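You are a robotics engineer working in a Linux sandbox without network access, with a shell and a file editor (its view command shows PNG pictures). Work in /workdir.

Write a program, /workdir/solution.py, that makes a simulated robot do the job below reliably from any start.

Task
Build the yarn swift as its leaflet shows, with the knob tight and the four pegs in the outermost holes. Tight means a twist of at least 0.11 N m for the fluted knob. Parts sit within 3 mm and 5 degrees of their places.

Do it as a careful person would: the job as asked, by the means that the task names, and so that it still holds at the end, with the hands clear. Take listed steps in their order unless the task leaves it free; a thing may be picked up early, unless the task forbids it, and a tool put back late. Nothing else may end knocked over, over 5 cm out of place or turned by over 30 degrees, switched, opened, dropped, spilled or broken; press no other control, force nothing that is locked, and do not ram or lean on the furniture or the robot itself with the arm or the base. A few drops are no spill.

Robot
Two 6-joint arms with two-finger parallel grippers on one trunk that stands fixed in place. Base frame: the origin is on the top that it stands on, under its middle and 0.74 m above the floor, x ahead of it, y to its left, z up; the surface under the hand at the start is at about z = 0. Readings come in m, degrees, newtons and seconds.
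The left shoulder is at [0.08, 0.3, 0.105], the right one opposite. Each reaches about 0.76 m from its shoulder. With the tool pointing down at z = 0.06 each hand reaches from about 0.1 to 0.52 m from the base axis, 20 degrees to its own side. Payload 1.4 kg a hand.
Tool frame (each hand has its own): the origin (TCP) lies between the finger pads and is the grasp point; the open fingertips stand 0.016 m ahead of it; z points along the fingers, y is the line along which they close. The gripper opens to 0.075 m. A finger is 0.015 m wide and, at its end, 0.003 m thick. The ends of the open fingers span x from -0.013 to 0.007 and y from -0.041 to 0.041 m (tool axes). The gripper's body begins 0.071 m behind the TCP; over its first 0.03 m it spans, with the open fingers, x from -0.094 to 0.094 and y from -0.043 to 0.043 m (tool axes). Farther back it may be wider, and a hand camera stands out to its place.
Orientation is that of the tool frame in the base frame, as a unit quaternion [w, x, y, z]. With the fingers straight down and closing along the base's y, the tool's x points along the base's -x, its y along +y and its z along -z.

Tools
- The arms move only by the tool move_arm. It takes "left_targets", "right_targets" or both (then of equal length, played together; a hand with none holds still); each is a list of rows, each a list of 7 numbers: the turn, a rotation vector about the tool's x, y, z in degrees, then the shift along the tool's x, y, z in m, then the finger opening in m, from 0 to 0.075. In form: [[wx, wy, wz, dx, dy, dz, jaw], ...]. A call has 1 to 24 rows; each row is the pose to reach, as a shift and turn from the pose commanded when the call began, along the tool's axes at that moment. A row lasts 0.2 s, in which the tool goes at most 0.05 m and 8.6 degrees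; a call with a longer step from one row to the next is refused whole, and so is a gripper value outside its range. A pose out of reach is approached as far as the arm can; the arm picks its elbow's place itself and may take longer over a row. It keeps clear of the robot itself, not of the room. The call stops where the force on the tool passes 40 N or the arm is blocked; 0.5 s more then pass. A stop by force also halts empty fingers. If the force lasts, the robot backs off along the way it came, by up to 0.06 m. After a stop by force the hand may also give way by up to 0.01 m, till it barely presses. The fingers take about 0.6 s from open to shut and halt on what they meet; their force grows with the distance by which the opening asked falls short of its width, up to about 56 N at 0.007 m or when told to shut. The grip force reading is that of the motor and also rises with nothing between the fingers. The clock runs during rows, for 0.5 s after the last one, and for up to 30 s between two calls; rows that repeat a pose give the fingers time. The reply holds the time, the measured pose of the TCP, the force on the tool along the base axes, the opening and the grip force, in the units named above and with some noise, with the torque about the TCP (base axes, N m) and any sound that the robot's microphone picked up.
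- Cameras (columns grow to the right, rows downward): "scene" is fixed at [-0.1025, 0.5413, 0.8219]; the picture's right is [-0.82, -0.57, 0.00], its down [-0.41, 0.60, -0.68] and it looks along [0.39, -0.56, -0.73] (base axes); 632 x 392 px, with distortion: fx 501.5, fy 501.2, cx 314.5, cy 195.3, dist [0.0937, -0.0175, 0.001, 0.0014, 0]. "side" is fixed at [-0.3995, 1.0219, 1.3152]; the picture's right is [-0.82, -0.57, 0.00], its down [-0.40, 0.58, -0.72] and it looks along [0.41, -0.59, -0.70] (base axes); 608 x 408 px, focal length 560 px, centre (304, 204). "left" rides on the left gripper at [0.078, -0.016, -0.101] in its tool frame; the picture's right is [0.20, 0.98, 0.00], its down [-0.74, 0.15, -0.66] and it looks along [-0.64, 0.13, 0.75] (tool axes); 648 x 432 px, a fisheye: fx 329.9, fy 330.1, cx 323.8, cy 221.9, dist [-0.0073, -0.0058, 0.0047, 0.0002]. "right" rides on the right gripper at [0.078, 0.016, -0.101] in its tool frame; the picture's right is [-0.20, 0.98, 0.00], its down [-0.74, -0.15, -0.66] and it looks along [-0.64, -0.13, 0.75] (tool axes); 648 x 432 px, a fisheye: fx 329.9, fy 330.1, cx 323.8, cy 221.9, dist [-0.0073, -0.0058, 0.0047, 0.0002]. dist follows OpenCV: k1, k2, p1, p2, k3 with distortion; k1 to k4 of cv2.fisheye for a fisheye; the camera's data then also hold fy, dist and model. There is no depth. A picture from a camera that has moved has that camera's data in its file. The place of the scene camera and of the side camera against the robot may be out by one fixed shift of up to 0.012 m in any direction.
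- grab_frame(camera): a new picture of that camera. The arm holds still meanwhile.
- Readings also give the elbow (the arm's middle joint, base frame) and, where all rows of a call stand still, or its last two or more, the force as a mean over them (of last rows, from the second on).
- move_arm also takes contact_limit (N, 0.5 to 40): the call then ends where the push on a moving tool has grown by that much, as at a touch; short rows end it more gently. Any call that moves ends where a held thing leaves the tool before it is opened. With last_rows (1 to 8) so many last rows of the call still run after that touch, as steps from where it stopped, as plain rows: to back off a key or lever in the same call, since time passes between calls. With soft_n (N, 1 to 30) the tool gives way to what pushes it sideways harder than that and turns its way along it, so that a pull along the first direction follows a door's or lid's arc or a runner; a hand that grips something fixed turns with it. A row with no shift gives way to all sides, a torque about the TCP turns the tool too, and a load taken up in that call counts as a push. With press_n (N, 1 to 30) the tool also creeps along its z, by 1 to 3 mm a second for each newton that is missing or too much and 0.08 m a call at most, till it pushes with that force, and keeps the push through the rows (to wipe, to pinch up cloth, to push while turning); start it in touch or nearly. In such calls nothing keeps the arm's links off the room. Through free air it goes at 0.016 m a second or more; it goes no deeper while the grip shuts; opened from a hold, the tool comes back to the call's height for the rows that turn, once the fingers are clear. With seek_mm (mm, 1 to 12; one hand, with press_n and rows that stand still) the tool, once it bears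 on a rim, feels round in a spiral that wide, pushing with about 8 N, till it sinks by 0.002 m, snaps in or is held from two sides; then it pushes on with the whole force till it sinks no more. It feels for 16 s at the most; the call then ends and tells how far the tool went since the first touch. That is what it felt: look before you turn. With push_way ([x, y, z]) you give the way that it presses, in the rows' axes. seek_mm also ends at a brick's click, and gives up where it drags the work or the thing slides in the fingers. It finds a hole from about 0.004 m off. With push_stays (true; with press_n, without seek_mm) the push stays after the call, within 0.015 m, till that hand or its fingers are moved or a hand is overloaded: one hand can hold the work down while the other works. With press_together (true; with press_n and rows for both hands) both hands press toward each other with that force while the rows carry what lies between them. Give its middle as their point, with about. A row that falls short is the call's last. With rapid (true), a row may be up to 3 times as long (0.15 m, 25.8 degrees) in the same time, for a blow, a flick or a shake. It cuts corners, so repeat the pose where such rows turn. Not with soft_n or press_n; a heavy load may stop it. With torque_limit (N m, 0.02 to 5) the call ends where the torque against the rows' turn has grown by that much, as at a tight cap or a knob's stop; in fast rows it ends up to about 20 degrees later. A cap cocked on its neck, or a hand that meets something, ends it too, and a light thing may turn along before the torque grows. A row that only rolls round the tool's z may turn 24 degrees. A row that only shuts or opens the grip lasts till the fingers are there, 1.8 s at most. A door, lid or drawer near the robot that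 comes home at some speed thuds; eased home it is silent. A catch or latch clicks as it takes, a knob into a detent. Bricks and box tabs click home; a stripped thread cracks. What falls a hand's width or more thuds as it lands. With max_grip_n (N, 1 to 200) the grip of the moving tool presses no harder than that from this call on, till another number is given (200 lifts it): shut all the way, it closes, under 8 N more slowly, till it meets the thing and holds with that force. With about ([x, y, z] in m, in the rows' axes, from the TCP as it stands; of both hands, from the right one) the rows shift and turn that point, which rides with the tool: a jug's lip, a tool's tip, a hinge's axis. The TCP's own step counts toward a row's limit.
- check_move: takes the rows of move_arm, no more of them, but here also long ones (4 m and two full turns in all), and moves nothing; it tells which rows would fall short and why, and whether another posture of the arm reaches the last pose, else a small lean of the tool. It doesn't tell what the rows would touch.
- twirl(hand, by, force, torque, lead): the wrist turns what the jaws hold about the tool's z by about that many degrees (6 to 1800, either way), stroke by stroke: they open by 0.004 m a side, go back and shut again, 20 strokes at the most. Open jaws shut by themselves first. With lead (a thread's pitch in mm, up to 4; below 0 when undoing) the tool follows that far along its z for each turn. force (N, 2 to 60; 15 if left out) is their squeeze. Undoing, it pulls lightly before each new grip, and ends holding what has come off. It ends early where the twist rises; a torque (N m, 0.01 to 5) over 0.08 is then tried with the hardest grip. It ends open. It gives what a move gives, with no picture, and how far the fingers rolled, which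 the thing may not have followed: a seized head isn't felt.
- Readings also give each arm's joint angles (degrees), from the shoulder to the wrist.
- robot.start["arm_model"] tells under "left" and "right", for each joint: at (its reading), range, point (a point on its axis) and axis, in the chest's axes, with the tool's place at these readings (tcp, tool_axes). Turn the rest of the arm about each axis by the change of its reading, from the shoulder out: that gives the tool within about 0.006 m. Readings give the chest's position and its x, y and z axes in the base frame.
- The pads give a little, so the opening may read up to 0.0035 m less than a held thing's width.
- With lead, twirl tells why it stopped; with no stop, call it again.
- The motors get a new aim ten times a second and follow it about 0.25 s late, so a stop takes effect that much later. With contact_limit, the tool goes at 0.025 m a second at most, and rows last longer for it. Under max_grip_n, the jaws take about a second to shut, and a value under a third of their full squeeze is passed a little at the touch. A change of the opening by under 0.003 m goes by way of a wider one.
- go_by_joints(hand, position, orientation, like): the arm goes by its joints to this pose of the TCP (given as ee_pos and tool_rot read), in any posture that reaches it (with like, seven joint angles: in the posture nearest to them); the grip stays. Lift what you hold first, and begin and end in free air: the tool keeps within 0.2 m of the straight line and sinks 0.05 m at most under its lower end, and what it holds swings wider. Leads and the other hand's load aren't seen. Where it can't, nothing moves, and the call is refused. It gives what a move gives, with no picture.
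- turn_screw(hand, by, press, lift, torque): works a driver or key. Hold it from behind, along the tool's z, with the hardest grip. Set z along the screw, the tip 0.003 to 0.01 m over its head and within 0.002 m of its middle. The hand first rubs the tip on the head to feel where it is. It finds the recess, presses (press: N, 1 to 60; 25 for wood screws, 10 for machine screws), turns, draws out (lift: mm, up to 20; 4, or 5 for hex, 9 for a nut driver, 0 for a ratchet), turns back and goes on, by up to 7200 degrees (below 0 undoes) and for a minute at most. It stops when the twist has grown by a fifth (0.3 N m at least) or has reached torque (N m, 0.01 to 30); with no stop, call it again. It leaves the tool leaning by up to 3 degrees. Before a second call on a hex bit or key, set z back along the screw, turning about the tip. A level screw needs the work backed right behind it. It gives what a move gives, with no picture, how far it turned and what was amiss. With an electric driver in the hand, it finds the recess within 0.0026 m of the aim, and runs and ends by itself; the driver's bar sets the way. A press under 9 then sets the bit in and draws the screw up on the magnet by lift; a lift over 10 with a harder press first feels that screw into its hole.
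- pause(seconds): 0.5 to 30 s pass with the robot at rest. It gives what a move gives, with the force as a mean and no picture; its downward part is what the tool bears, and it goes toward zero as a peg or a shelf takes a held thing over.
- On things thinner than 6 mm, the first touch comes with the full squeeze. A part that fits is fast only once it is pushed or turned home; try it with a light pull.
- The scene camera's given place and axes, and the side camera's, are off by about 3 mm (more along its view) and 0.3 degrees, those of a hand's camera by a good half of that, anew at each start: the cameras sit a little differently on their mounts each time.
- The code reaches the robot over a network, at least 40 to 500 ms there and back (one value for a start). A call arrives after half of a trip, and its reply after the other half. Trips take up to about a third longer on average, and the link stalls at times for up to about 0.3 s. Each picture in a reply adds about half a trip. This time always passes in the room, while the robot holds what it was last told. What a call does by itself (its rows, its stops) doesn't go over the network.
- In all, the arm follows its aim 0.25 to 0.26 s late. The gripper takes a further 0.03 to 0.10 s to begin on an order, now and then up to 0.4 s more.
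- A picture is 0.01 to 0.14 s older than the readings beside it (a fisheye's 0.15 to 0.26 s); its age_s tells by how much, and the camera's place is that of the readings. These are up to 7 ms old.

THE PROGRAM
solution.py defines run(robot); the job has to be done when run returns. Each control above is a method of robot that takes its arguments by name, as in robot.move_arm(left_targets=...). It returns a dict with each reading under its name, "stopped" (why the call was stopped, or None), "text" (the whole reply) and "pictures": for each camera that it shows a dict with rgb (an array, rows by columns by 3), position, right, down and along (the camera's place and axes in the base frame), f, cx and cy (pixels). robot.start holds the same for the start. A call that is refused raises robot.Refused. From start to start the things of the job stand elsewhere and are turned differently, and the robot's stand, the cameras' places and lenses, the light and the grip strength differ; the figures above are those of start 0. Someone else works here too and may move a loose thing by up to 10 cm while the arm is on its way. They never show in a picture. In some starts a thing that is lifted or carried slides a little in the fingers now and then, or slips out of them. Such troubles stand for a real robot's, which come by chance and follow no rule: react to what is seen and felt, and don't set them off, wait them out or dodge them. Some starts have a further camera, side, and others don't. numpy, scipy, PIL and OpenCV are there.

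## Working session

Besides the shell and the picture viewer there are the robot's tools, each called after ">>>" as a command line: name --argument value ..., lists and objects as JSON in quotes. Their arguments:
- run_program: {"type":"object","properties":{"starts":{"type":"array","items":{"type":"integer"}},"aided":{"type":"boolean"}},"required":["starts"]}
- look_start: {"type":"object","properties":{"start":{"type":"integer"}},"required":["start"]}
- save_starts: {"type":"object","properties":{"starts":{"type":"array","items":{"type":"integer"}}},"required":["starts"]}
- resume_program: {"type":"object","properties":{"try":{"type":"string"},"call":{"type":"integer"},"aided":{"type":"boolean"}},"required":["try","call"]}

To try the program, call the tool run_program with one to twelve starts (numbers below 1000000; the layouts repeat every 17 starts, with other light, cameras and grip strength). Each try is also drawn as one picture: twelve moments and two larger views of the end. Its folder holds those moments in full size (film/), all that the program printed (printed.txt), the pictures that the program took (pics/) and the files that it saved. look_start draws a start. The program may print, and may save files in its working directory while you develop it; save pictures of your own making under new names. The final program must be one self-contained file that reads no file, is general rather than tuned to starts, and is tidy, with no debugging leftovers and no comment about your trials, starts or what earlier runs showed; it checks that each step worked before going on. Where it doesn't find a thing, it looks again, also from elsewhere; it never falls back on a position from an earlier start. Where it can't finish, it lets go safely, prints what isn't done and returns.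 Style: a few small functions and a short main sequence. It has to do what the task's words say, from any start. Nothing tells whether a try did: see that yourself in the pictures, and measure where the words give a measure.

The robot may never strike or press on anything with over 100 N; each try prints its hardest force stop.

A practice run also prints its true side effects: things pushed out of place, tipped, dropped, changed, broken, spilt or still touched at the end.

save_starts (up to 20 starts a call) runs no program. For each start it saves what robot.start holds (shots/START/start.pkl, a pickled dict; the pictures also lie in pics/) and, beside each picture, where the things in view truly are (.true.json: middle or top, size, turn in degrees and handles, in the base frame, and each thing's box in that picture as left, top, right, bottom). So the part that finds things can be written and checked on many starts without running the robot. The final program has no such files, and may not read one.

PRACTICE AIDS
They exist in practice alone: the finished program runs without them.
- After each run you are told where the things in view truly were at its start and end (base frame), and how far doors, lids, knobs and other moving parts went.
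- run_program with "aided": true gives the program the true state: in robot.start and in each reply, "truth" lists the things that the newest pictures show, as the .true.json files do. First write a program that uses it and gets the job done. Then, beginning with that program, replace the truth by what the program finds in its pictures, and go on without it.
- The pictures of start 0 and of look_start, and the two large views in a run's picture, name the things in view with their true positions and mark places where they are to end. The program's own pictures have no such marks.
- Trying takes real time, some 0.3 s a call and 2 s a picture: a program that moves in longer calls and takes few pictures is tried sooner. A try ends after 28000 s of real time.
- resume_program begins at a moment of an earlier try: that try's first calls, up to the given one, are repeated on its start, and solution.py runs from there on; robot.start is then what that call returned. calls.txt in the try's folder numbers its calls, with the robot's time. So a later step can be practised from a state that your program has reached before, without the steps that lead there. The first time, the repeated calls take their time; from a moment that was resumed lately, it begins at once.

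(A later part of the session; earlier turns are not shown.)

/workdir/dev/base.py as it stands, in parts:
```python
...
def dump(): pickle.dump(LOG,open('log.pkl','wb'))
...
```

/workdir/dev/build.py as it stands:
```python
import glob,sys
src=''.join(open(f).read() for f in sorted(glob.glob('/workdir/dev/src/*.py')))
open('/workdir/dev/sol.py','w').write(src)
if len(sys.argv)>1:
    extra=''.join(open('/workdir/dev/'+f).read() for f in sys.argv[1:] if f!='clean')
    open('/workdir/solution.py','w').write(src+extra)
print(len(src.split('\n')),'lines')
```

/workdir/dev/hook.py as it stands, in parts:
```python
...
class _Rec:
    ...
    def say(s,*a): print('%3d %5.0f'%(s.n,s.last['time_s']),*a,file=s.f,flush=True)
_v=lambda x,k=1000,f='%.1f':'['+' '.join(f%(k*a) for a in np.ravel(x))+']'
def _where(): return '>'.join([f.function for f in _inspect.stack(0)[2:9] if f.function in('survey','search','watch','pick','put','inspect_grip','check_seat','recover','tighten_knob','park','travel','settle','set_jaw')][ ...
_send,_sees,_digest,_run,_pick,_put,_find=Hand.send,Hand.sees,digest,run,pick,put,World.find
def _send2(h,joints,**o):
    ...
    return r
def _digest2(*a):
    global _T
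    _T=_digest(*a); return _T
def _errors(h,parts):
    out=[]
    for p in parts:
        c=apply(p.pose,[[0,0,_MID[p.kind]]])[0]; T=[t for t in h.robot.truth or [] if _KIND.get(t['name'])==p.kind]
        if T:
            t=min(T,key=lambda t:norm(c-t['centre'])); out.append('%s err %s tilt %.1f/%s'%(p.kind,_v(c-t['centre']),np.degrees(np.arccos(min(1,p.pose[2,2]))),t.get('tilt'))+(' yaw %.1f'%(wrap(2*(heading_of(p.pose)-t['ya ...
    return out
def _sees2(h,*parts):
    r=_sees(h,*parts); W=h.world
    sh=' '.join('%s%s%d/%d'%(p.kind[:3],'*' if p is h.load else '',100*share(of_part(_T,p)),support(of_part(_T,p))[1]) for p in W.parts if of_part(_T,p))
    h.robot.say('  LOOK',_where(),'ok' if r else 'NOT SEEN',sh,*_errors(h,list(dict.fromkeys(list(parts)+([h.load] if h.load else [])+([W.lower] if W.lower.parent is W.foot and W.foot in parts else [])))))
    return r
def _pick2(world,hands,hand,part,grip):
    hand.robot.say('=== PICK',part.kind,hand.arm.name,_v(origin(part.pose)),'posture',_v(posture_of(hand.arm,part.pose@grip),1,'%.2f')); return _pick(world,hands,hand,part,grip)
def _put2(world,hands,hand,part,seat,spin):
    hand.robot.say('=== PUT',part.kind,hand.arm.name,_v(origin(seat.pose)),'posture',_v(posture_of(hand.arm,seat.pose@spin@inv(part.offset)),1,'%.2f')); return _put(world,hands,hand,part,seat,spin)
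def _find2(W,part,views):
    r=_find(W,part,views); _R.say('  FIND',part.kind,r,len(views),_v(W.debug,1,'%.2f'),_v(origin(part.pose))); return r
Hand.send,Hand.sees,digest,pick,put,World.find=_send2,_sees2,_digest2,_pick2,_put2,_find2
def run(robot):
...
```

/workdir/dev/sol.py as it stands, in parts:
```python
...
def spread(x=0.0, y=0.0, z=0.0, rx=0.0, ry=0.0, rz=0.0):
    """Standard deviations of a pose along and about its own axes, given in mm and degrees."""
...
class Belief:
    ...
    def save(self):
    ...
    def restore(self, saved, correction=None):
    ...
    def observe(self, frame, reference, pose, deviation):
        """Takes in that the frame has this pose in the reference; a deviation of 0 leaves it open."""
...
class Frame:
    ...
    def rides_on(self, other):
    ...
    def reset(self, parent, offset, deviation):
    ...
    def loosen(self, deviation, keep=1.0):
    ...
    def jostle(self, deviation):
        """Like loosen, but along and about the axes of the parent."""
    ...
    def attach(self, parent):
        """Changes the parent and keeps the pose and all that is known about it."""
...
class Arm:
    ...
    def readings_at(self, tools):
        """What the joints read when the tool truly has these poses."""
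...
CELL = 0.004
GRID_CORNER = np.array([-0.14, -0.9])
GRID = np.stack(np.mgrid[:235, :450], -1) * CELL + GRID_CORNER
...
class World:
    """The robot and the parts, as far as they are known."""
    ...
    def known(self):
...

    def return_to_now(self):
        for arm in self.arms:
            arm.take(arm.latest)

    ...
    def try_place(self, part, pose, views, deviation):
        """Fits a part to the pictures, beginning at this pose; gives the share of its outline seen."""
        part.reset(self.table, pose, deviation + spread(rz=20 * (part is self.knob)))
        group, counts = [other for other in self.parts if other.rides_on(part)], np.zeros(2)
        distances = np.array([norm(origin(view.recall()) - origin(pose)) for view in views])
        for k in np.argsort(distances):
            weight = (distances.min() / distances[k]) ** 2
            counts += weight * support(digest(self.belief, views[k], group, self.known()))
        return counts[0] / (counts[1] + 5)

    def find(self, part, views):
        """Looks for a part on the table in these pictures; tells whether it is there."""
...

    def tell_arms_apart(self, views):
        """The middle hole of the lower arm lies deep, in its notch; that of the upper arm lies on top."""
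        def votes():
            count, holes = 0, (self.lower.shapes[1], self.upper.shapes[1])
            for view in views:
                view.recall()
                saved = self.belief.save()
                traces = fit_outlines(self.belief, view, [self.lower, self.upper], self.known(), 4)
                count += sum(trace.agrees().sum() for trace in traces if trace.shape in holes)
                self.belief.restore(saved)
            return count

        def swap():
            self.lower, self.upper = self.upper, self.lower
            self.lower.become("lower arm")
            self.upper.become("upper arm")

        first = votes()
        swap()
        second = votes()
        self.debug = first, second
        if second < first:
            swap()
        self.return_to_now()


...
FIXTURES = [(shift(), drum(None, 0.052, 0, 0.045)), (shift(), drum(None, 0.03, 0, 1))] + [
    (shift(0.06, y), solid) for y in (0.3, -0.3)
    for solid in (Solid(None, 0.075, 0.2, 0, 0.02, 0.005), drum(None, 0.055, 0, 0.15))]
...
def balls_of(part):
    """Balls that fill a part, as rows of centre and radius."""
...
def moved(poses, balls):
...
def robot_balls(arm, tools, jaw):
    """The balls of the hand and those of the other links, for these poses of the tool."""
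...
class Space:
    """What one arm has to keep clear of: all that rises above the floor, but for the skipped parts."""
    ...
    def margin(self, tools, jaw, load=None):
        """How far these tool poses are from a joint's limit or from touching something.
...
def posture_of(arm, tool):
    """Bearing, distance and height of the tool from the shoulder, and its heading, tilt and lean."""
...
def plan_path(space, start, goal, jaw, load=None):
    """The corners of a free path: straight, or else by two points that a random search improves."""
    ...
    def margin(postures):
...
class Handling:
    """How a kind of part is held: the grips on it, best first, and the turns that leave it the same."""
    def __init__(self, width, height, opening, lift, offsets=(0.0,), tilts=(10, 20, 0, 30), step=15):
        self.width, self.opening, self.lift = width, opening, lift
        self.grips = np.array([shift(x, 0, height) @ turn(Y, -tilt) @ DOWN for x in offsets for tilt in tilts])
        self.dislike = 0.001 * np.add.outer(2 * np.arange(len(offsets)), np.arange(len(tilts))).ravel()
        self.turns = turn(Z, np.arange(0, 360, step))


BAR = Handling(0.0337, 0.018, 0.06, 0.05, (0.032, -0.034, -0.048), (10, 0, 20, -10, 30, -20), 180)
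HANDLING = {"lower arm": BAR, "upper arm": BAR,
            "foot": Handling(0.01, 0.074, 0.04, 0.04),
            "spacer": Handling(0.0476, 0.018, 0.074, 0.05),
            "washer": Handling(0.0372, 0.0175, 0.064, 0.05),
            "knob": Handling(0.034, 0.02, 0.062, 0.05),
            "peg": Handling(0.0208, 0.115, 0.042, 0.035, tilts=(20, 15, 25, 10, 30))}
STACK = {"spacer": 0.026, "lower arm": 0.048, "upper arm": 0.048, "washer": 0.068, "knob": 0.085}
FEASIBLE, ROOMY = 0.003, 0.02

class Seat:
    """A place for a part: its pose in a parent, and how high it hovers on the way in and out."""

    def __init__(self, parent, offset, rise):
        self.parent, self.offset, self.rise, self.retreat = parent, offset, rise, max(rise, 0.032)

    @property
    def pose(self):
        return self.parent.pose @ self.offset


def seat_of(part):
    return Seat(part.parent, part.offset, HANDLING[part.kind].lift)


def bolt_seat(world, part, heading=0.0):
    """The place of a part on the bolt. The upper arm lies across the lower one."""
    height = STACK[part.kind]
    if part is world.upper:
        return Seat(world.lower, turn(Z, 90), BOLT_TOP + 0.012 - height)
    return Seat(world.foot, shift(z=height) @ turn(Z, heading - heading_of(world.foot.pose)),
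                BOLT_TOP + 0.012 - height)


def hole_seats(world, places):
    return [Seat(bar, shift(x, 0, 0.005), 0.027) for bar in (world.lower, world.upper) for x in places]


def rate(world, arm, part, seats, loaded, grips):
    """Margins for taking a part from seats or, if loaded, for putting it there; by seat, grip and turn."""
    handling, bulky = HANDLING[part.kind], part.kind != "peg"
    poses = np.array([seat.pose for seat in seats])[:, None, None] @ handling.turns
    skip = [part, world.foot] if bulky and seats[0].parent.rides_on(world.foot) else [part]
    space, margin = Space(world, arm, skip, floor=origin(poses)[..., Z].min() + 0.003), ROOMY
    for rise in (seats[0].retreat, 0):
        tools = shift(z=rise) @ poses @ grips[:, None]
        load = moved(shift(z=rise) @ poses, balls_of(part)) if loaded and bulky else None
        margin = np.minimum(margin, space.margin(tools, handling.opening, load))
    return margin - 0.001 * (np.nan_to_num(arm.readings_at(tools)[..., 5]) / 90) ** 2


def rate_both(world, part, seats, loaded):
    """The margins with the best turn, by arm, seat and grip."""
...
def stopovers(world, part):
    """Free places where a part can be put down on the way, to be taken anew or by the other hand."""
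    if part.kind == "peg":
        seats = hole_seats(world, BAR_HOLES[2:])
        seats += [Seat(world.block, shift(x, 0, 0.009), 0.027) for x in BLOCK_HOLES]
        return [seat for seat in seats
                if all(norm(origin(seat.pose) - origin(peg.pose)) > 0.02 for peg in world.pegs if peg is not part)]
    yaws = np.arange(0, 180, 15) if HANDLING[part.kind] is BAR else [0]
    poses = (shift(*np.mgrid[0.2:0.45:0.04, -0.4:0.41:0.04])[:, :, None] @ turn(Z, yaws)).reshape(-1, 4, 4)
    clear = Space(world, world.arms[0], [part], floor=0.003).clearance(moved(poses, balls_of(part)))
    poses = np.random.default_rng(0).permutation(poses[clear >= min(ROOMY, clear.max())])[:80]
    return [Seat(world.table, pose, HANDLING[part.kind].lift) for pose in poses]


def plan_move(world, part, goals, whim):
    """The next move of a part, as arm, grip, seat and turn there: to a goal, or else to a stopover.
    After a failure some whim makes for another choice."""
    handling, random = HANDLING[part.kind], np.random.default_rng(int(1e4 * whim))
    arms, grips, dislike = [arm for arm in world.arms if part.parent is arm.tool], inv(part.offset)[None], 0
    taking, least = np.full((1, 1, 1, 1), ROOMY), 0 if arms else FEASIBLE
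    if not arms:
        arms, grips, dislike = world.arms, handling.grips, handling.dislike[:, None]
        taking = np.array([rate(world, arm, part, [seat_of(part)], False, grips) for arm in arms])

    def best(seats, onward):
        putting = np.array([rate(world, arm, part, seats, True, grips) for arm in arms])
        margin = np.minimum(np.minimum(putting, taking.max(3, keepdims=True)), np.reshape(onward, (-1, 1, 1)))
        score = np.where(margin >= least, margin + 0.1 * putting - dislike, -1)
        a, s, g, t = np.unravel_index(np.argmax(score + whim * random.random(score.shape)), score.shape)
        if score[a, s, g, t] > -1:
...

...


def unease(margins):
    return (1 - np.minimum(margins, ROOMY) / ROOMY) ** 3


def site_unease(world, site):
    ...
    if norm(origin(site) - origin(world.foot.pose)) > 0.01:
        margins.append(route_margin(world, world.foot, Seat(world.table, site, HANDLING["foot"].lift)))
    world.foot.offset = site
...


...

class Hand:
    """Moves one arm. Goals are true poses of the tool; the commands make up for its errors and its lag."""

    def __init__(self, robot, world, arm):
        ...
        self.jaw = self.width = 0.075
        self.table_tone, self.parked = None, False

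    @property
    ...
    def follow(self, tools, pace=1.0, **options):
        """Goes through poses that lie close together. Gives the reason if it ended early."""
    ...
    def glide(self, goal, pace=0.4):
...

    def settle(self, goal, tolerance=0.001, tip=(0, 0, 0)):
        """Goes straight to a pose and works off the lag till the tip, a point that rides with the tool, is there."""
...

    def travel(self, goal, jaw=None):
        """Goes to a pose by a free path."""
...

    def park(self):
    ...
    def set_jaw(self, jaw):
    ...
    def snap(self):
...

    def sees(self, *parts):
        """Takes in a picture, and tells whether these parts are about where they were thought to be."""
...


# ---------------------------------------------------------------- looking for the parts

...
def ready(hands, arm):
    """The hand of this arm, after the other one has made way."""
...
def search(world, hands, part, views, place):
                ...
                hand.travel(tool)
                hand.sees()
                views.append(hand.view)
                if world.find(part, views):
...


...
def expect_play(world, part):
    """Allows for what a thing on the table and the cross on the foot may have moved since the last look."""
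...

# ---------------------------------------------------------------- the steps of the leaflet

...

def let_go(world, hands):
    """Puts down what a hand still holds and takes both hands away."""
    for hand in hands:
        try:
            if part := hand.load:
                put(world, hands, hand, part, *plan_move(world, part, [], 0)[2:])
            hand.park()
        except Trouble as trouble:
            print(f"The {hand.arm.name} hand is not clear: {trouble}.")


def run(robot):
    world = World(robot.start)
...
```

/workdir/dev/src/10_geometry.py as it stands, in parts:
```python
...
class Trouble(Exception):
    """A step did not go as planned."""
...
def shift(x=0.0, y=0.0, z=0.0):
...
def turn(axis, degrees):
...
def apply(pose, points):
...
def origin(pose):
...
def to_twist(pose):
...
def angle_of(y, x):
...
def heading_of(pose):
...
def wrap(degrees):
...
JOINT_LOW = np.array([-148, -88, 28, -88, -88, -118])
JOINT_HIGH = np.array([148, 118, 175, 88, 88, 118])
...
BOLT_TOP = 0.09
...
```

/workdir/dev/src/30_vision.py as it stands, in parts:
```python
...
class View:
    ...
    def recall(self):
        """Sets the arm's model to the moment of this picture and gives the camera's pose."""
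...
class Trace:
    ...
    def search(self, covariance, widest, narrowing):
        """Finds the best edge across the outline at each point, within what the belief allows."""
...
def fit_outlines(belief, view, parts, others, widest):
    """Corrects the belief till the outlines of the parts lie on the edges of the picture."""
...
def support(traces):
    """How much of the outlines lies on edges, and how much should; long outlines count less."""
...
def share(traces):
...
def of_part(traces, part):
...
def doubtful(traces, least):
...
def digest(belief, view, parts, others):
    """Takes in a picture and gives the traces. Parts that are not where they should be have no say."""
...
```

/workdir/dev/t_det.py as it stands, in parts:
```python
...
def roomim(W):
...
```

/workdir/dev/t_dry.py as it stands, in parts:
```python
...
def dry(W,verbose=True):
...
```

View /tmp/s.png

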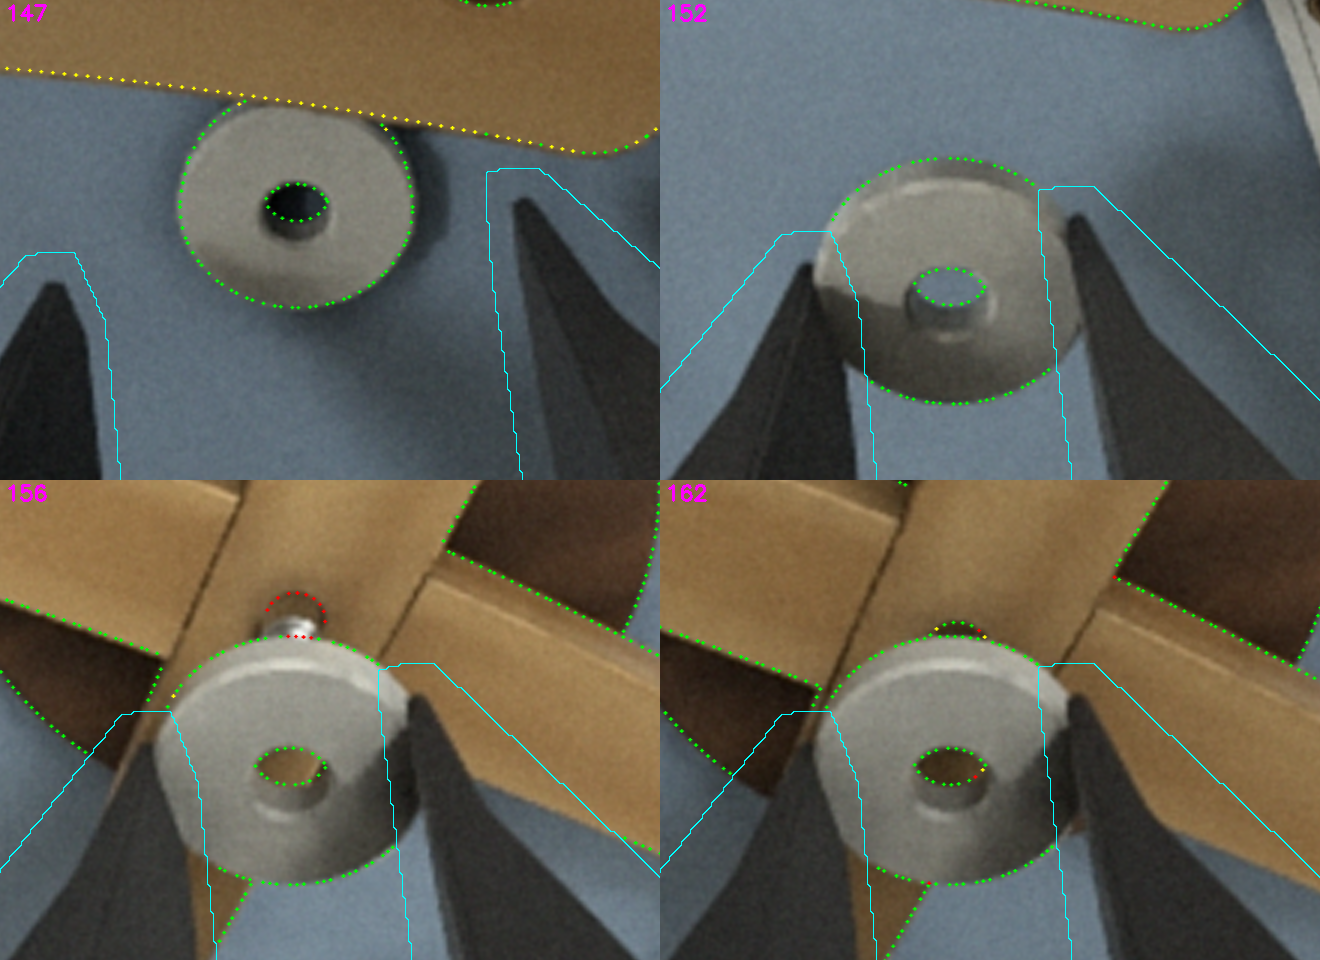

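```bash
cd /workdir/dev; cat > ed.py <<'EOF'
def sub(f,a,b,cnt=1):
    import glob
    f=glob.glob('/workdir/dev/src/'+f+'*')[0]
    s=open(f).read()
    assert a in s,(f,a[:70])
    open(f,'w').write(s.replace(a,b,cnt))
def cut(f,a,b,new):
    """replaces from the start of a up to the start of b (b None: to the end)"""
    import glob
    f=glob.glob('/workdir/dev/src/'+f+'*')[0]
    s=open(f).read(); i=s.index(a); j=len(s) if b is None else s.index(b,i+1)
    open(f,'w').write(s[:i]+new+s[j:])
EOF
python - <<'EOF'
from ed import *
sub('40','''    def return_to_now(self):''','''    def riders(self, part):
        return [other for other in self.parts if other.rides_on(part)]

    def base_of(self, part):
        """The thing on the table that a part lies in or on, or else the part itself."""
        return part if part.parent is self.table else self.base_of(part.parent)

    def return_to_now(self):''')
sub('40','''        group, counts = [other for other in self.parts if other.rides_on(part)], np.zeros(2)
''','''        counts = np.zeros(2)
''')
sub('40','''support(digest(self.belief, views[k], group, self.known()))''','''support(digest(self.belief, views[k], self.riders(part), self.known()))''')
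sub('40','''    def tell_arms_apart(self, views):''','''    def second_guess(self, part, view, steps, deviation):
        """If a part fits a picture badly, moves it by the step, in its parent's axes, that fits clearly better."""
        view.recall()
        saved, best = self.belief.save(), (-1, None)
        for k, step in enumerate([np.eye(4), *steps]):
            self.belief.restore(saved)
            part.offset = step @ part.offset
            part.jostle(deviation * (k > 0))
            guess = self.belief.save()
            agreeing, expected = support(fit_outlines(self.belief, view, self.riders(part), self.known(), 10))
            score = agreeing / (expected + 2) + 0.12 * (k == 0) - 0.001 * k
            best = max(best, (score, guess), key=lambda pair: pair[0])
            if score > 0.92:
                break
        self.debug = k, best[0]
        self.belief.restore(best[1])

    def tell_arms_apart(self, views):''')
sub('50','''        self.turns = turn(Z, np.arange(0, 360, step))
''','''        self.turns = turn(Z, np.arange(0, 360, step))

    def fits(self, width):
        return -0.005 < width - self.width < 0.0025
''')
sub('50','"knob": Handling(0.034, 0.02, 0.062, 0.05)','"knob": Handling(0.036, 0.02, 0.062, 0.05)')
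cut('50','class Seat:','def rate(','''class Seat:
    """A place for a part: its pose in a parent, and how high above it the part begins to slide in."""

    def __init__(self, parent, offset, entry):
        self.parent, self.offset, self.entry = parent, offset, entry
        self.hover = max(entry + 0.016, 0.032)

    @property
    def pose(self):
        return self.parent.pose @ self.offset


def seat_of(part):
    return Seat(part.parent, part.offset, HANDLING[part.kind].lift - 0.016)


def table_seat(world, pose):
    return Seat(world.table, pose, 0.02)


def bolt_seat(world, part, heading=0.0):
    """The place of a part on the bolt. The upper arm lies across the lower one."""
    height = STACK[part.kind]
    if part is world.upper:
        return Seat(world.lower, turn(Z, 90), BOLT_TOP - height)
    return Seat(world.foot, shift(z=height) @ turn(Z, heading - heading_of(world.foot.pose)), BOLT_TOP - height)


def hole_seats(world, places):
    return [Seat(bar, shift(x, 0, 0.005), 0.015) for bar in (world.lower, world.upper) for x in places]


''')
sub('50','for rise in (seats[0].retreat, 0):','for rise in (seats[0].hover, 0):')
sub('50','Seat(world.block, shift(x, 0, 0.009), 0.027)','Seat(world.block, shift(x, 0, 0.009), 0.015)')
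sub('50','[Seat(world.table, pose, HANDLING[part.kind].lift) for pose in poses]','[table_seat(world, pose) for pose in poses]')
sub('50','Seat(world.table, site, HANDLING["foot"].lift)','table_seat(world, site)')
cut('60','    def settle(self','    def travel(','''    def settle(self, goal, tolerance, tip=(0, 0, 0)):
        """Goes straight to a pose and works off the lag till the tip, a point that rides with the tool, is there."""
        for _ in range(6):
            self.glide(goal)
            if norm((apply(self.pose, [tip]) - apply(goal, [tip])) * [1, 1, 0.6]) < tolerance:
                break
            self.bias = np.clip(self.bias + 0.7 * (self.arm.readings_at(goal) - self.arm.joints), -3, 3)

    def rise(self, height):
        """Goes straight up by this much, or as far as the arm reaches."""
        tools = shift(z=np.linspace(0, height, 20)) @ self.pose
        joints = self.arm.readings_at(tools)
        reached = np.cumprod(((joints > JOINT_LOW - 1) & (joints < JOINT_HIGH + 1)).all(1)) > 0
        if reached.any():
            self.follow(tools[reached], 0.4)

''')
cut('60','    def sees(self','# ---------------------------------------------------------------- looking for','''    def look(self):
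        """Takes in a new picture, allowing for a slide of the part in the hand."""
        world, self.view = self.world, self.snap()
        if part := self.load:
            part.jostle(spread(0.2, 0.05, 0.2, 0.1, 0.2, 0.1))
            slides = [shift(*-depth * self.pose[Z, :3]) @ turn(Y, pitch) for depth, pitch in SLIDES]
            world.second_guess(part, self.view, slides, spread(1.5, 0.3, 1.5, 0.7, 2, 0.7))
        self.traces = digest(world.belief, self.view, world.known(), world.known())

    def saw(self, part, least=0.45):
        """Whether the last picture showed the part where it is thought to be, as far as it was in view."""
        return part not in doubtful(self.traces, least)


''')
sub('60','''class Hand:''','''SLIDES = sorted(((depth, pitch) for depth in (0, 0.003, 0.006, 0.01, -0.004) for pitch in range(-16, 17, 4)),
                key=lambda slide: np.hypot(1000 * slide[0], slide[1]))


class Hand:''')
sub('60','''        self.table_tone, self.parked = None, False
''','''        self.table_tone, self.view, self.traces, self.parked = None, None, [], False
''')
sub('60','''                hand.sees()
''','''                hand.look()
''')
cut('70','SLIP = ','# ---------------------------------------------------------------- the steps of the leaflet','''def expect_play(world, part, tilt):
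    """Allows for what a thing on the table and the cross on the foot may have moved since the last look."""
    base = world.base_of(part)
    base.loosen(spread(2, 2, 0, 0, 0, 1))
    if world.lower.rides_on(base) and base is world.foot:
        world.lower.loosen(spread(0.2, 0.2, 0.1, tilt, tilt, 2))


def watch(world, hands, hand, part, tilt=0.5):
    """Looks at a part that should lie still. If it has gone elsewhere, finds it anew and gives up the step."""
    base, before = world.base_of(part), origin(part.pose @ shift(0.1 * (part.kind == "peg")))
    expect_play(world, part, tilt)
    hand.look()
    views, moved_away = [hand.view], not hand.saw(base)
    if moved_away and not world.find(base, views):
        search(world, hands, base, views, origin(base.pose))
    if base is world.foot and world.lower.rides_on(base) and not (hand.saw(world.lower) and hand.saw(world.upper)):
        spins = turn(Z, sorted(range(-180, 180, 6), key=abs))
        world.second_guess(world.lower, views[-1], spins, spread(0.3, 0.3, 0.1, 2, 2, 3))
        moved_away = True
    if moved_away:
        raise Trouble(f"the {base.kind} is not as it was")
    check_grip(hand)


def check_grip(hand):
    if (part := hand.load) and not (HANDLING[part.kind].fits(hand.width) and hand.saw(part)):
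        raise Trouble(f"the {part.kind} does not lie well in the hand")


def pick(world, hands, hand, part, grip):
    handling, tool = HANDLING[part.kind], hand.arm.tool
    hand.travel(shift(z=handling.lift) @ part.pose @ grip, handling.opening)
    for height, tolerance in ((0.025, 0.003), (0, 0.001)):
        watch(world, hands, hand, part)
        hand.settle(shift(z=height) @ part.pose @ grip, tolerance)
    hand.set_jaw(0.0)
    if not handling.fits(hand.width):
        raise Trouble(f"the grip on the {part.kind} is {1000 * hand.width:.0f} mm wide")
    raised = shift(z=handling.lift) @ part.pose @ grip
    part.attach(tool)
    part.jostle(spread(0.7, 2, 0.5, 1, 1, 2))
    square = 0.5 * (part.kind != "peg")
    world.belief.observe(tool, part, grip, spread(0, 0.3, 0, square, 0, square))
    hand.settle(raised, 0.004)
    hand.look()
    check_grip(hand)


def tool_above(part, seat, spin, height):
    """The pose of the tool that holds a part this high above a seat."""
    return shift(z=height) @ seat.pose @ spin @ inv(part.offset)


def offset_from(seat, part):
    return origin(inv(seat.pose) @ part.pose)


def align(world, hands, hand, part, seat, spin):
    """Looks and corrects, till a look shows the part just above the entry of its seat."""
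    tolerance = 0.0007 if part.kind == "peg" else 0.0015
    for k in range(7):
        watch(world, hands, hand, seat.parent)
        miss = offset_from(seat, part)
        if k and norm(miss[:2]) < tolerance * (1 + k // 4) and miss[Z] < seat.entry + 0.006:
            return
        above = 0.004 if norm(miss[:2]) < 0.01 else 0.012
        hand.settle(tool_above(part, seat, spin, seat.entry + above), 0.7 * tolerance, origin(part.offset))
    raise Trouble(f"the {part.kind} does not come in line with its place")


def lower(world, hands, hand, part, seat, spin):
    """Goes down in stages and checks that the part follows. A look shows whether the seat gives way."""
    first, last = max(seat.entry - 0.009, -0.002), -0.009 if part is world.upper else -0.002
    for aim in np.linspace(first, last, int((first - last) / 0.016) + 1 + (first > last)):
        hand.glide(tool_above(part, seat, spin, aim), 0.25)
        if aim == first and seat.parent is not world.table:
            watch(world, hands, hand, seat.parent, tilt=2 if part.kind == "peg" else 0.5)
        if offset_from(seat, part)[Z] > max(aim, 0) + min(0.005, 0.7 * seat.entry):
            raise Trouble(f"the {part.kind} does not go down")


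def put(world, hands, hand, part, seat, spin):
    hand.travel(tool_above(part, seat, spin, seat.hover))
    if seat.parent is world.table:
        hand.look()
    else:
        align(world, hands, hand, part, seat, spin)
    lower(world, hands, hand, part, seat, spin)
    hand.glide(tool_above(part, seat, spin, 0))
    hand.set_jaw(HANDLING[part.kind].opening)
    part.attach(seat.parent)
    hand.bias = np.zeros(6)
    hand.rise(seat.hover)
    check_seat(world, hand, part, seat, spin)


def check_seat(world, hand, part, seat, spin):
    """Sees that a part which was let go sits in its place."""
    on_table = seat.parent is world.table
    if not on_table:
        expect_play(world, seat.parent, 1.5 if part.kind == "peg" else 0.5)
    part.reset(seat.parent, seat.offset @ spin, world.LYING if on_table else spread(0.5, 0.5, 3, 1.5, 1.5, 3))
    hand.look()
    miss = to_twist(inv(seat.offset @ spin) @ part.offset)
    if not hand.saw(part, 0.3) or abs(miss[Z]) > 0.003 or norm(miss[3:5]) > 6:
        raise Trouble(f"the {part.kind} does not sit in its place")
    if not on_table:
        world.belief.observe(part, seat.parent, seat.offset @ spin, spread(0.3, 0.3, 0.3, 1, 1))


def recover(world, hands, hand, part, top):
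    """After a failed step the hand rises to this height; if it has lost the part, it looks for it."""
    held = hand.load is part and HANDLING[part.kind].fits(hand.width)
    dropped, place = hand.load is part and not held, origin(part.pose)
    if dropped:
        part.reset(None, np.eye(4), spread())
    if not held:
        hand.set_jaw(HANDLING[part.kind].opening)
    if top > origin(hand.pose)[Z]:
        hand.rise(top - origin(hand.pose)[Z])
    if world.lower.rides_on(world.foot):
        expect_play(world, world.lower, 2 if part.kind == "peg" else 0.5)
    if dropped:
        search(world, hands, part, [], place)


def bring(world, hands, part, goals):
    """Takes a part to one of these seats, by way of a stopover if need be; with no seats, puts it down."""
    failures = in_this_grip = 0
    for _ in range(20):
        arm, grip, seat, spin = plan_move(world, part, goals if in_this_grip < 4 else [], 0.001 * failures)
        hand = ready(hands, arm)
        taking = hand.load is not part
        start = seat_of(part) if taking else seat
        top = origin(start.pose @ grip)[Z] + start.hover + 0.01
        try:
            if taking:
                in_this_grip = 0
                pick(world, hands, hand, part, grip)
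            else:
                put(world, hands, hand, part, seat, spin)
                if seat in goals or not goals:
                    return
        except Trouble as trouble:
            print(f"{trouble}; trying again")
            failures, in_this_grip = failures + 1, in_this_grip + 1
            recover(world, hands, hand, part, top)
        in_this_grip *= hand.load is part
    raise Trouble(f"the {part.kind} could not be put in its place")


''')
sub('70','Seat(world.table, site, HANDLING["foot"].lift)','table_seat(world, site)')
sub('70','''    base, before = world.base_of(part), origin(part.pose @ shift(0.1 * (part.kind == "peg")))
''','''    base = world.base_of(part)
''')
sub('70','''                in_this_grip = 0
''','')
cut('70','def let_go(','def run(','''def let_go(world, hands):
    """Puts down what a hand still holds and takes both hands away."""
    for hand in sorted(hands, key=lambda hand: hand.load is None):
        try:
            if hand.load:
                bring(world, hands, hand.load, [])
            hand.park()
        except (Trouble, hand.robot.Refused) as trouble:
            print(f"The {hand.arm.name} hand is not clear, because {trouble}.")


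''')
EOF
python build.py; cat t_dry.py
```

```text
1590 lines
"""kinematic dry run: no pictures, perfect execution"""
import sys; sys.path.insert(0,'/workdir/dev')
from off import *
import sol
class Mock:
    class Refused(Exception): pass
    def __init__(s,W): s.W=W; s.cmd={}; s.calls=0; s.rows=0; s.start=None; s.turns=0
    def move_arm(s,left_targets=None,right_targets=None,**kw):
        n='left' if left_targets else 'right'; rows=left_targets or right_targets; assert len(rows)<=24
        P=[np.eye(4)]+[from_twist(np.roll(r[:6],3)) for r in rows]
        for a,b in zip(P,P[1:]):
            t=to_twist(inv(a)@b); assert norm(t[:3])<=0.05 and norm(t[3:])<=8.6,t
        T=s.cmd[n]=s.cmd[n]@P[-1]; s.calls+=1; s.rows+=len(rows); q=Rotation.from_matrix(T[:3,:3]).as_quat()
        w=rows[-1][6]; arm=[a for a in s.W.arms if a.name==n][0]
        if w==0:
            held=[p for p in s.W.parts if p.parent is arm.tool]
            p=held[0] if held else min([p for p in s.W.parts if p.kind in HANDLING],key=lambda p:min(norm(origin(p.pose@HANDLING[p.kind].turns[:,None]@HANDLING[p.kind].grips)-origin(arm.tool.pose),axis=-1).ravel()))
            w=HANDLING[p.kind].width-0.0005
        return {n+'_ee_pos':origin(T),n+'_tool_rot':[q[3],*q[:3]],n+'_gripper_width':w,'stopped':None}
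def dry(W,verbose=True):
    R=Mock(W); hands=[]
    for a in W.arms:
        a.park=np.array([0,0.17,0.2,0,30,0]); a.note(a.stand@link_poses(a.readings_at(tool_at(a,HOME)))[-1]); R.cmd[a.name]=a.latest; hands.append(Hand(R,W,a))
    sol.Hand.sees=lambda self,*p:True
    log=[]; op=sol.plan_path
    def pp(space,start,goal,jaw,load=None):
        t=time.time()
        try: c=op(space,start,goal,jaw,load)
        except Trouble: log.append('NOPATH(%.0fs)'%(time.time()-t)); raise
        if len(c)>1:
            tools=tool_at(space.arm,between(np.vstack([posture_of(space.arm,start),c]),30)); m=space.margin(tools,jaw,None if load is None else moved(tools,load))
            log.append('%s%d%s'%('L' if load is not None else 'e',1000*m[10:-10].min(),'(%.0fs)'%(time.time()-t) if time.time()-t>2 else ''))
        return c
    sol.plan_path=pp; opick=sol.pick
    def pk(world,hands,hand,part,grip): log.append('| '+hand.arm.name[0].upper()+':'+part.kind[:3]); return opick(world,hands,hand,part,grip)
    sol.pick=pk; t0=time.time(); ok=True
    try:
        stack(W,hands,W.spacer); lay_lower_arm(W,hands)
        for p in (W.upper,W.washer,W.knob): stack(W,hands,p)
        arm,grip,h=plan_stroke(W); log.append('| stroke %s %d tilt %d'%(arm.name[0],h[0]-h[-1],np.degrees(np.arccos(-grip[2,2]))))
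        set_pegs(W,hands); let_go(W,hands)
    except Trouble as e: log.append('FAILED '+str(e)); ok=False
    sol.plan_path=op; sol.pick=opick
    return ok,' '.join(log)+' calls %d rows %d t %.0f'%(R.calls,R.rows,time.time()-t0)
if __name__=='__main__':
    for s in eval(sys.argv[1]):
        print(s,dry(pickle.load(open(f'/tmp/w{s}.pkl','rb')))[1],flush=True)
```

```bash
cd /workdir/dev; export OMP_NUM_THREADS=1 OPENBLAS_NUM_THREADS=1; sed -i 's/sol.Hand.sees=lambda self,\*p:True/sol.Hand.look=lambda self:None/' t_dry.py
python - <<'EOF'
s=open('hook.py').read()
a=s.index('def _sees2'); b=s.index('def _pick2')
s=s[:a]+'''def _look2(h):
    W=h.world; W.debug=None; _look(h); T=h.traces
    sh=' '.join('%s%s%d/%d'%(p.kind[:3],'*' if p is h.load else '',100*share(of_part(T,p)),support(of_part(T,p))[1]) for p in W.parts if of_part(T,p))
    P=[p for p in dict.fromkeys(_FOCUS) if p.rides_on(W.table) and p is not W.table]
    ex=[]
    if h.load:
        ex=['guess %d %.2f'%W.debug,'inhand',_v(origin(h.load.offset))]
        if _SEAT: ex+=['off',_v(offset_from(_SEAT[0],h.load))]
    h.robot.say('  LOOK',_where(),sh,*ex,*_errors(h,P))
_FOCUS=[];_SEAT=[]
'''+s[b:]
s=s.replace("_send,_sees,_digest,_run,_pick,_put,_find=Hand.send,Hand.sees,digest,run,pick,put,World.find","_send,_look,_run,_pick,_put,_find,_recover=Hand.send,Hand.look,run,pick,put,World.find,recover")
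a=s.index('def _digest2'); b=s.index('def _errors'); s=s[:a]+s[b:]
s=s.replace("Hand.send,Hand.sees,digest,pick,put,World.find=_send2,_sees2,_digest2,_pick2,_put2,_find2","Hand.send,Hand.look,pick,put,World.find=_send2,_look2,_pick2,_put2,_find2\ndef print(*a,**k):\n    import builtins\n    if 'file' in k: return builtins.print(*a,**k)\n    builtins.print(_R.n,*a); _R.say('!!!',*a)")
s=s.replace("    hand.robot.say('=== PICK'","    _FOCUS[:]=[part]; _SEAT[:]=[]\n    hand.robot.say('=== PICK'")
s=s.replace("    hand.robot.say('=== PUT'","    _FOCUS[:]=[part,seat.parent]; _SEAT[:]=[seat]\n    hand.robot.say('=== PUT'")
s=s.replace("('survey','search','watch','pick','put','inspect_grip','check_seat','recover','tighten_knob','park','travel','settle','set_jaw')","('survey','search','pick','align','lower','put','check_seat','recover','tighten_knob','park','travel','settle','set_jaw','rise')")
open('hook.py','w').write(s)
EOF
cat > /tmp/t5.py <<'EOF'
import sys; sys.path.insert(0,'/workdir/dev')
from t_dry import *
W=pickle.load(open('/tmp/w5.pkl','rb'))
op=sol.plan_path
def pp(space,start,goal,jaw,load=None):
    try: return op(space,start,goal,jaw,load)
    except Trouble:
        pickle.dump((W,space,start,goal,jaw,load),open('/tmp/np5.pkl','wb')); print(posture_of(space.arm,start).round(2),posture_of(space.arm,goal).round(2),space.arm.name,origin(W.foot.pose)); sys.exit()
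sol.plan_path=pp
print(dry(W))
EOF
python /tmp/t5.py; cat > /tmp/t5b.py <<'EOF'
import sys; sys.path.insert(0,'/workdir/dev')
from t_det import *
W,space,start,goal,jaw,load=pickle.load(open('/tmp/np5.pkl','rb'))
im=cv2.resize(roomim(W),None,fx=2,fy=2,interpolation=cv2.INTER_NEAREST)
def px(p): c=(np.array(GRID.shape[:2])-1-(p[:2]-GRID_CORNER)/CELL)*2; return int(c[1]),int(c[0])
for T,c in ((start,(255,0,0)),(goal,(0,160,0))):
    for b in np.vstack([moved(T,load),*robot_balls(space.arm,T,jaw)]): cv2.circle(im,px(b),int(b[3]/CELL*2),c)
for b in space.other: cv2.circle(im,px(b),int(b[3]/CELL*2),(0,0,0))
for p,s in FIXTURES: cv2.circle(im,px(origin(p)),int(s.half[0]/CELL*2),(0,0,0),2)
save('/tmp/s.png',im); print(space.margin(np.array([start,goal]),jaw,moved(np.array([start,goal]),load)))
EOF
python /tmp/t5b.py
```

```text
[-21.27   0.11   0.07  65.81 -20.02  -0.21] [ -65.92    0.41    0.12 -109.08  -20.     -0.  ] left [ 0.2608 -0.0752  0.    ]
[-0.0101  0.017 ]
```

View /tmp/s.png

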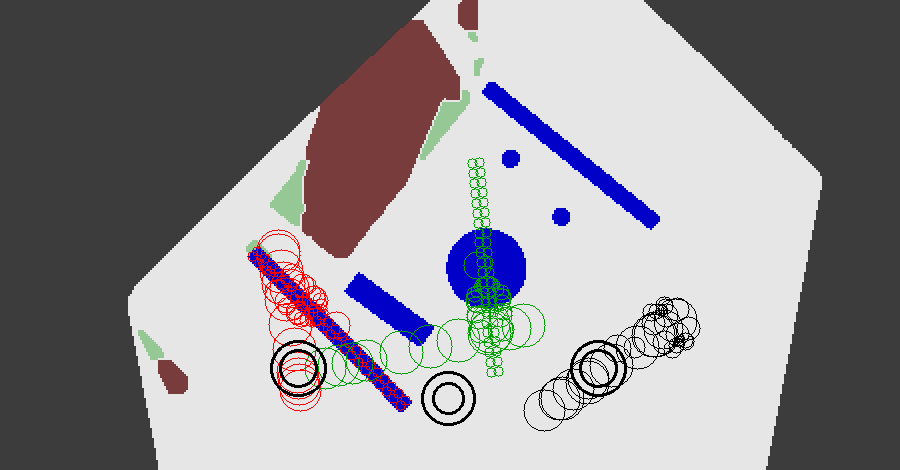

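```bash
cd /workdir/dev; export OMP_NUM_THREADS=1 OPENBLAS_NUM_THREADS=1; python - <<'EOF'
from ed import *
cut('50','def plan_move(','def unease(','''def swing_of(arm, tools):
    """The heading of the tool, counted on as the arm has to turn it."""
    x, y, _ = np.moveaxis(origin(tools) - origin(arm.stand), -1, 0)
    return angle_of(y, x) + wrap(angle_of(-tools[..., X, Y], tools[..., Y, Y]) - angle_of(y, x))


def can_carry(world, arm, part, grip, goal):
    start = arm.tool.pose if part.parent is arm.tool else shift(z=HANDLING[part.kind].lift) @ part.pose @ grip
    try:
        plan_path(Space(world, arm, [part]), start, goal, HANDLING[part.kind].width, moved(inv(grip), balls_of(part)))
    except Trouble:
        return False
    return True


def best_move(world, part, seats, onward, whim):
    """The roomiest move with a free path to one of the seats, as arm, grip, seat and turn there.
    Its scores are laid out by arm, seat, grip, turn when taking and turn when putting."""
    handling, arms = HANDLING[part.kind], [arm for arm in world.arms if part.parent is arm.tool]
    if arms:
        grips, turns, dislike, least = inv(part.offset)[None], np.eye(4)[None], np.zeros(1), 0
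        taking = np.full((1, 1, 1, 1), ROOMY)
    else:
        arms, grips, turns, dislike, least = world.arms, handling.grips, handling.turns, handling.dislike, FEASIBLE
        taking = np.array([rate(world, arm, part, [seat_of(part)], False, grips) for arm in arms])
    taking, putting = taking[..., None], np.array([rate(world, arm, part, seats, True, grips) for arm in arms])
    starts = part.pose @ turns @ grips[:, None]
    ends = np.array([seat.pose for seat in seats])[:, None, None] @ handling.turns @ grips[:, None]
    swing = np.array([swing_of(arm, ends)[:, :, None] - swing_of(arm, starts)[..., None] for arm in arms])
    putting = putting[:, :, :, None]
    margin = np.minimum(np.minimum(taking, putting), np.reshape(onward, (-1, 1, 1, 1)))
    score = margin + 0.1 * (taking + putting) - dislike[:, None, None] - handling.swing_cost * abs(swing)
    score += whim * np.random.default_rng(int(1e4 * whim)).random(putting.shape)
    score[margin < least] = -1
    for _ in range(4):
        a, s, g, t, u = best = np.unravel_index(np.argmax(score), score.shape)
        if score[best] == -1:
            return None
        if can_carry(world, arms[a], part, turns[t] @ grips[g], shift(z=seats[s].hover) @ ends[s, g, u]):
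            return arms[a], turns[t] @ grips[g], seats[s], handling.turns[u] @ inv(turns[t])
        score[a][abs(swing[a] - swing[best]) < 45] = -1


def plan_move(world, part, goals, whim):
    """The next move of a part: to a goal, or else to a stopover. After a failure some whim makes for
    another choice."""
    move = goals and best_move(world, part, goals, ROOMY, whim)
    if not move and (stops := stopovers(world, part)):
        onward = ROOMY
        if goals:
            putting = rate_both(world, part, goals, True).max(1, keepdims=True)
            onward = np.minimum(rate_both(world, part, stops, False), putting).max((0, 2))
        move = best_move(world, part, stops, onward, whim)
    if not move:
        raise Trouble(f"no hand can bring the {part.kind} to its place")
    return move


''')
sub('50','''        self.turns = turn(Z, np.arange(0, 360, step))
''','''        self.turns, self.swing_cost = turn(Z, np.arange(0, 360, step)), 2e-7 * step
''')
EOF
python build.py; sed -i "s/if len(c)>1:/if len(c)>1 and not any(f.function=='can_carry' for f in __import__('inspect').stack(0)):/" t_dry.py; (timeout 570 python t_dry.py "[5,4,0,1,2,3,6,7,8]" > /tmp/d1.txt 2>&1 &); timeout 570 python t_dry.py "range(9,17)" > /tmp/d2.txt 2>&1; sleep 5; cat /tmp/d1.txt /tmp/d2.txt | cut -c1-260
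```

```text
1618 lines
5 e16 | R:spa L22 | R:foo NOPATH(16s) FAILED no hand can bring the lower arm to its place calls 27 rows 142 t 22
4 | L:spa L25 | L:low e25 L25 | L:upp L25 | L:was e23 L24 e25 | R:kno | L:kno e25 L25 | stroke l 180 tilt 4 | L:peg e25 L22 | L:peg e25 L23 | L:peg e25 L20 | L:peg e24 L20 e25 calls 134 rows 889 t 53
0 e25 | R:spa L25 | L:low L23 | R:upp L23 | R:was e25 L25 | R:kno e24 L25 | stroke r 180 tilt 4 | R:peg e23 L20 | R:peg e23 L21 e25 | L:peg e25 L21 e25 | R:peg e25 L25 e23 calls 126 rows 891 t 31
1 e25 | R:spa L25 | R:foo e20 | R:low e21 L18(3s) | R:upp L20 | R:was e25 L25 | R:kno e25 L24 | stroke r 180 tilt 4 | R:peg e25 L25 | R:peg e25 L25 | R:peg e23 L24 | R:peg e23 L18 e22 calls 134 rows 864 t 44
2 e20 | R:spa L25 | R:foo e25 | L:low L22 | R:upp L24 | R:was e25 L20 | R:kno e25 L25 | stroke r 180 tilt 4 e23 | L:peg e25 L24 | L:peg e24 L25 e25 | R:peg e25 L25 | R:peg e25 L24 e25 calls 136 rows 883 t 51
3 e25 | R:spa L25 | R:foo e24 | L:low L23 | R:upp L25 | L:was e25 L22 | L:kno e25 L25 | stroke l 120 tilt 25 | L:peg e21 L25 | L:peg e21 L25 | L:peg e25 L25 e25 | R:peg L23 e24 calls 135 rows 883 t 33
6 e25 | L:spa L25 e25 | R:foo e25 e25(2s) | L:low L22 e25 | R:upp | R:was L25 | L:kno e23 L25 | stroke l 120 tilt 25 | L:peg e20 L22 | L:peg e25 L25 | L:peg e25 L25 | L:peg e25 L23 e25 | R:peg e25 L25 e25 calls 145 rows 939 t 47
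9 | L:spa L25 | L:foo | L:low e24 L20 | L:upp L25 | L:was e25 L25 | L:kno e25 L22 | stroke l 180 tilt 4 | L:peg e25 L19 | L:peg e20 L25 | L:peg e24 L25 | L:peg e22 L24 e21 calls 131 rows 767 t 25
10 e23 | R:spa L25 | R:foo e25(2s) | L:low L20 e25 | R:upp L25 | L:was e23 L25 e25 | R:kno | stroke l 120 tilt 25 e25 | L:peg e25 L25 | L:peg e25 L24 | L:peg e22 L24 | L:peg e25 L25 e21 | R:peg e25 L25 e25 calls 147 rows 971 t 49
11 e21 | R:spa L25 | R:foo e25(4s) | L:low L23 e24 | R:upp L25 | R:was e25 L20 | R:kno e25 L25 | stroke l 180 tilt 4 e25 | L:peg e25 L22 | L:peg L24 | L:peg e23 L25 e25 | R:peg e25 L25 e25 calls 139 rows 935 t 38
12 e25 | R:spa L22 | R:foo e25 | L:low L22 e24 | R:upp L25 | R:was L25 | R:kno e20 L21 | stroke r 180 tilt 4 e25 | L:peg e25 L20 | L:peg e25 L21 | L:peg e25 L25 e25 | R:peg L25 e23 calls 137 rows 907 t 49
13 e25 | R:spa L25 | R:foo | R:low e24 L25 | R:upp e25 L20 | R:was L21 | R:kno e25 L25 | stroke r 180 tilt 4 | R:peg e24 L23 | R:peg e25 L25 | R:peg e24 L24 | R:peg e23 L25 e25 calls 131 rows 765 t 45
14 e20 | R:spa L25 | R:low e25 L20(3s) | R:upp L23(2s) | R:was e25 L23 | R:kno e25 L25 | stroke r 180 tilt 4 | R:peg e25 L25 | R:peg e21 L22 | R:peg e25 L25 | R:peg e24 L25 e25 calls 120 rows 745 t 29
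15 | L:spa L25 | L:low e23 L25(3s) | R:upp L25 | L:was e22 L25 | L:kno e25 L23 | stroke l 180 tilt 4 | L:peg e20 L25 | L:peg e25 L21 | L:peg e20 L21 | L:peg e21 L25 e25 calls 123 rows 823 t 32
16 e25 | R:spa L25 | R:foo e25 | L:low L25 e25 | R:upp L21 | R:was e22 L20 | R:kno e25 L24 | stroke r 180 tilt 4 e25 | L:peg e25 L20 e25 | R:peg e25 L24 e25 | L:peg e24 L25 e25 | R:peg e25 L22 e25 calls 140 rows 961 t 38
```

```bash
cd /workdir/dev; export OMP_NUM_THREADS=1 OPENBLAS_NUM_THREADS=1; cat /tmp/d1.txt | tail -2 | cut -c1-250; cat > /tmp/t5.py <<'EOF'
import sys; sys.path.insert(0,'/workdir/dev')
from t_dry import *
np.set_printoptions(precision=0,suppress=True,linewidth=220)
W=pickle.load(open('/tmp/w5.pkl','rb'))
opm=sol.plan_move
def pm(world,part,goals,whim):
    if part is world.lower:
        pickle.dump((W,goals),open('/tmp/np5.pkl','wb'))
        print(origin(part.pose)*1000,heading_of(part.pose),origin(goals[0].pose)*1000,heading_of(goals[0].pose))
        for arm in world.arms:
            print(arm.name); print(1000*rate(world,arm,part,[seat_of(part)],False,BAR.grips)[0].T); print(1000*rate(world,arm,part,goals,True,BAR.grips)[0].T)
        st=stopovers(world,part); print(len(st),[(tuple(np.int32(origin(s.pose)[:2]*1000).tolist()),int(heading_of(s.pose))) for s in st])
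        sys.exit()
    return opm(world,part,goals,whim)
sol.plan_move=pm
print(dry(W))
EOF
python /tmp/t5.py
```

```text
6 e25 | L:spa L25 e25 | R:foo e25 e25(2s) | L:low L22 e25 | R:upp | R:was L25 | L:kno e23 L25 | stroke l 120 tilt 25 | L:peg e20 L22 | L:peg e25 L25 | L:peg e25 L25 | L:peg e25 L23 e25 | R:peg e25 L25 e25 calls 145 rows 939 t 47
7 e25 | R:spa L25 | L:low e25 L22 e25 | R:upp L20 | R:was e25 L25 | R:kno e25 L25 | stroke l 180 tilt 4 e22 | L:peg e25 L24 | L:peg e25 L23 | L:peg e24 L25 e25 | R:peg e25 L25 e23 calls 125 rows 877 t 38
[139. 238.  -0.] 44.6171391948951 [261. -75.  48.] 5.0
left
[[ -1.   6.  -7.  12. -12.  17. -16. -15. -17. -16. -16. -15. -17. -16. -17. -16. -22. -16.]
 [-13. -10. -16. -10. -17. -10. -15. -16. -19. -16. -43. -15. -10. -14. -29. -16. -51. -16.]]
[[ -15. -122.    6. -122.   19. -122.   -3.  -15.    8.  -30.   17.  -54.   -1.  -12.    8.  -25.   15.  -41.]
 [ -18.   -4.  -35.    8.  -57.   17.  -35.  -12. -124.    6. -124.   17.  -42.  -15. -124.    5. -124.   13.]]
right
[[-122. -122. -122. -122. -122. -122. -122. -122.  -16. -122.  -14. -122. -122. -122.  -16. -122.  -23. -122.]
 [-125.  -51. -125.  -47. -125.  -45. -125. -125. -125. -125. -125.  -56. -125. -125. -125. -125. -125.  -58.]]
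[[ 20.  13.  20.  -7.  20. -27.  20.  19.  20.   5.  20. -10.  20.  20.  20.   6.  20.  -7.]
 [-38. -27. -50. -16. -62.  -7. -56. -47. -65. -40. -75. -34. -59. -51. -68. -44. -77. -38.]]
18 [((200, -400), 90), ((240, -400), 105), ((200, -400), 105), ((240, -360), 119), ((200, -400), 59), ((200, -360), 105), ((200, -240), 119), ((200, -320), 105), ((280, -400), 119), ((240, -320), 119), ((280, -400), 90), ((240, -400), 119), ((200, -280), 119), ((240, -400), 90), ((440, -400), 45), ((240, -400), 75), ((200, -400), 75), ((280, -400), 105)]
```

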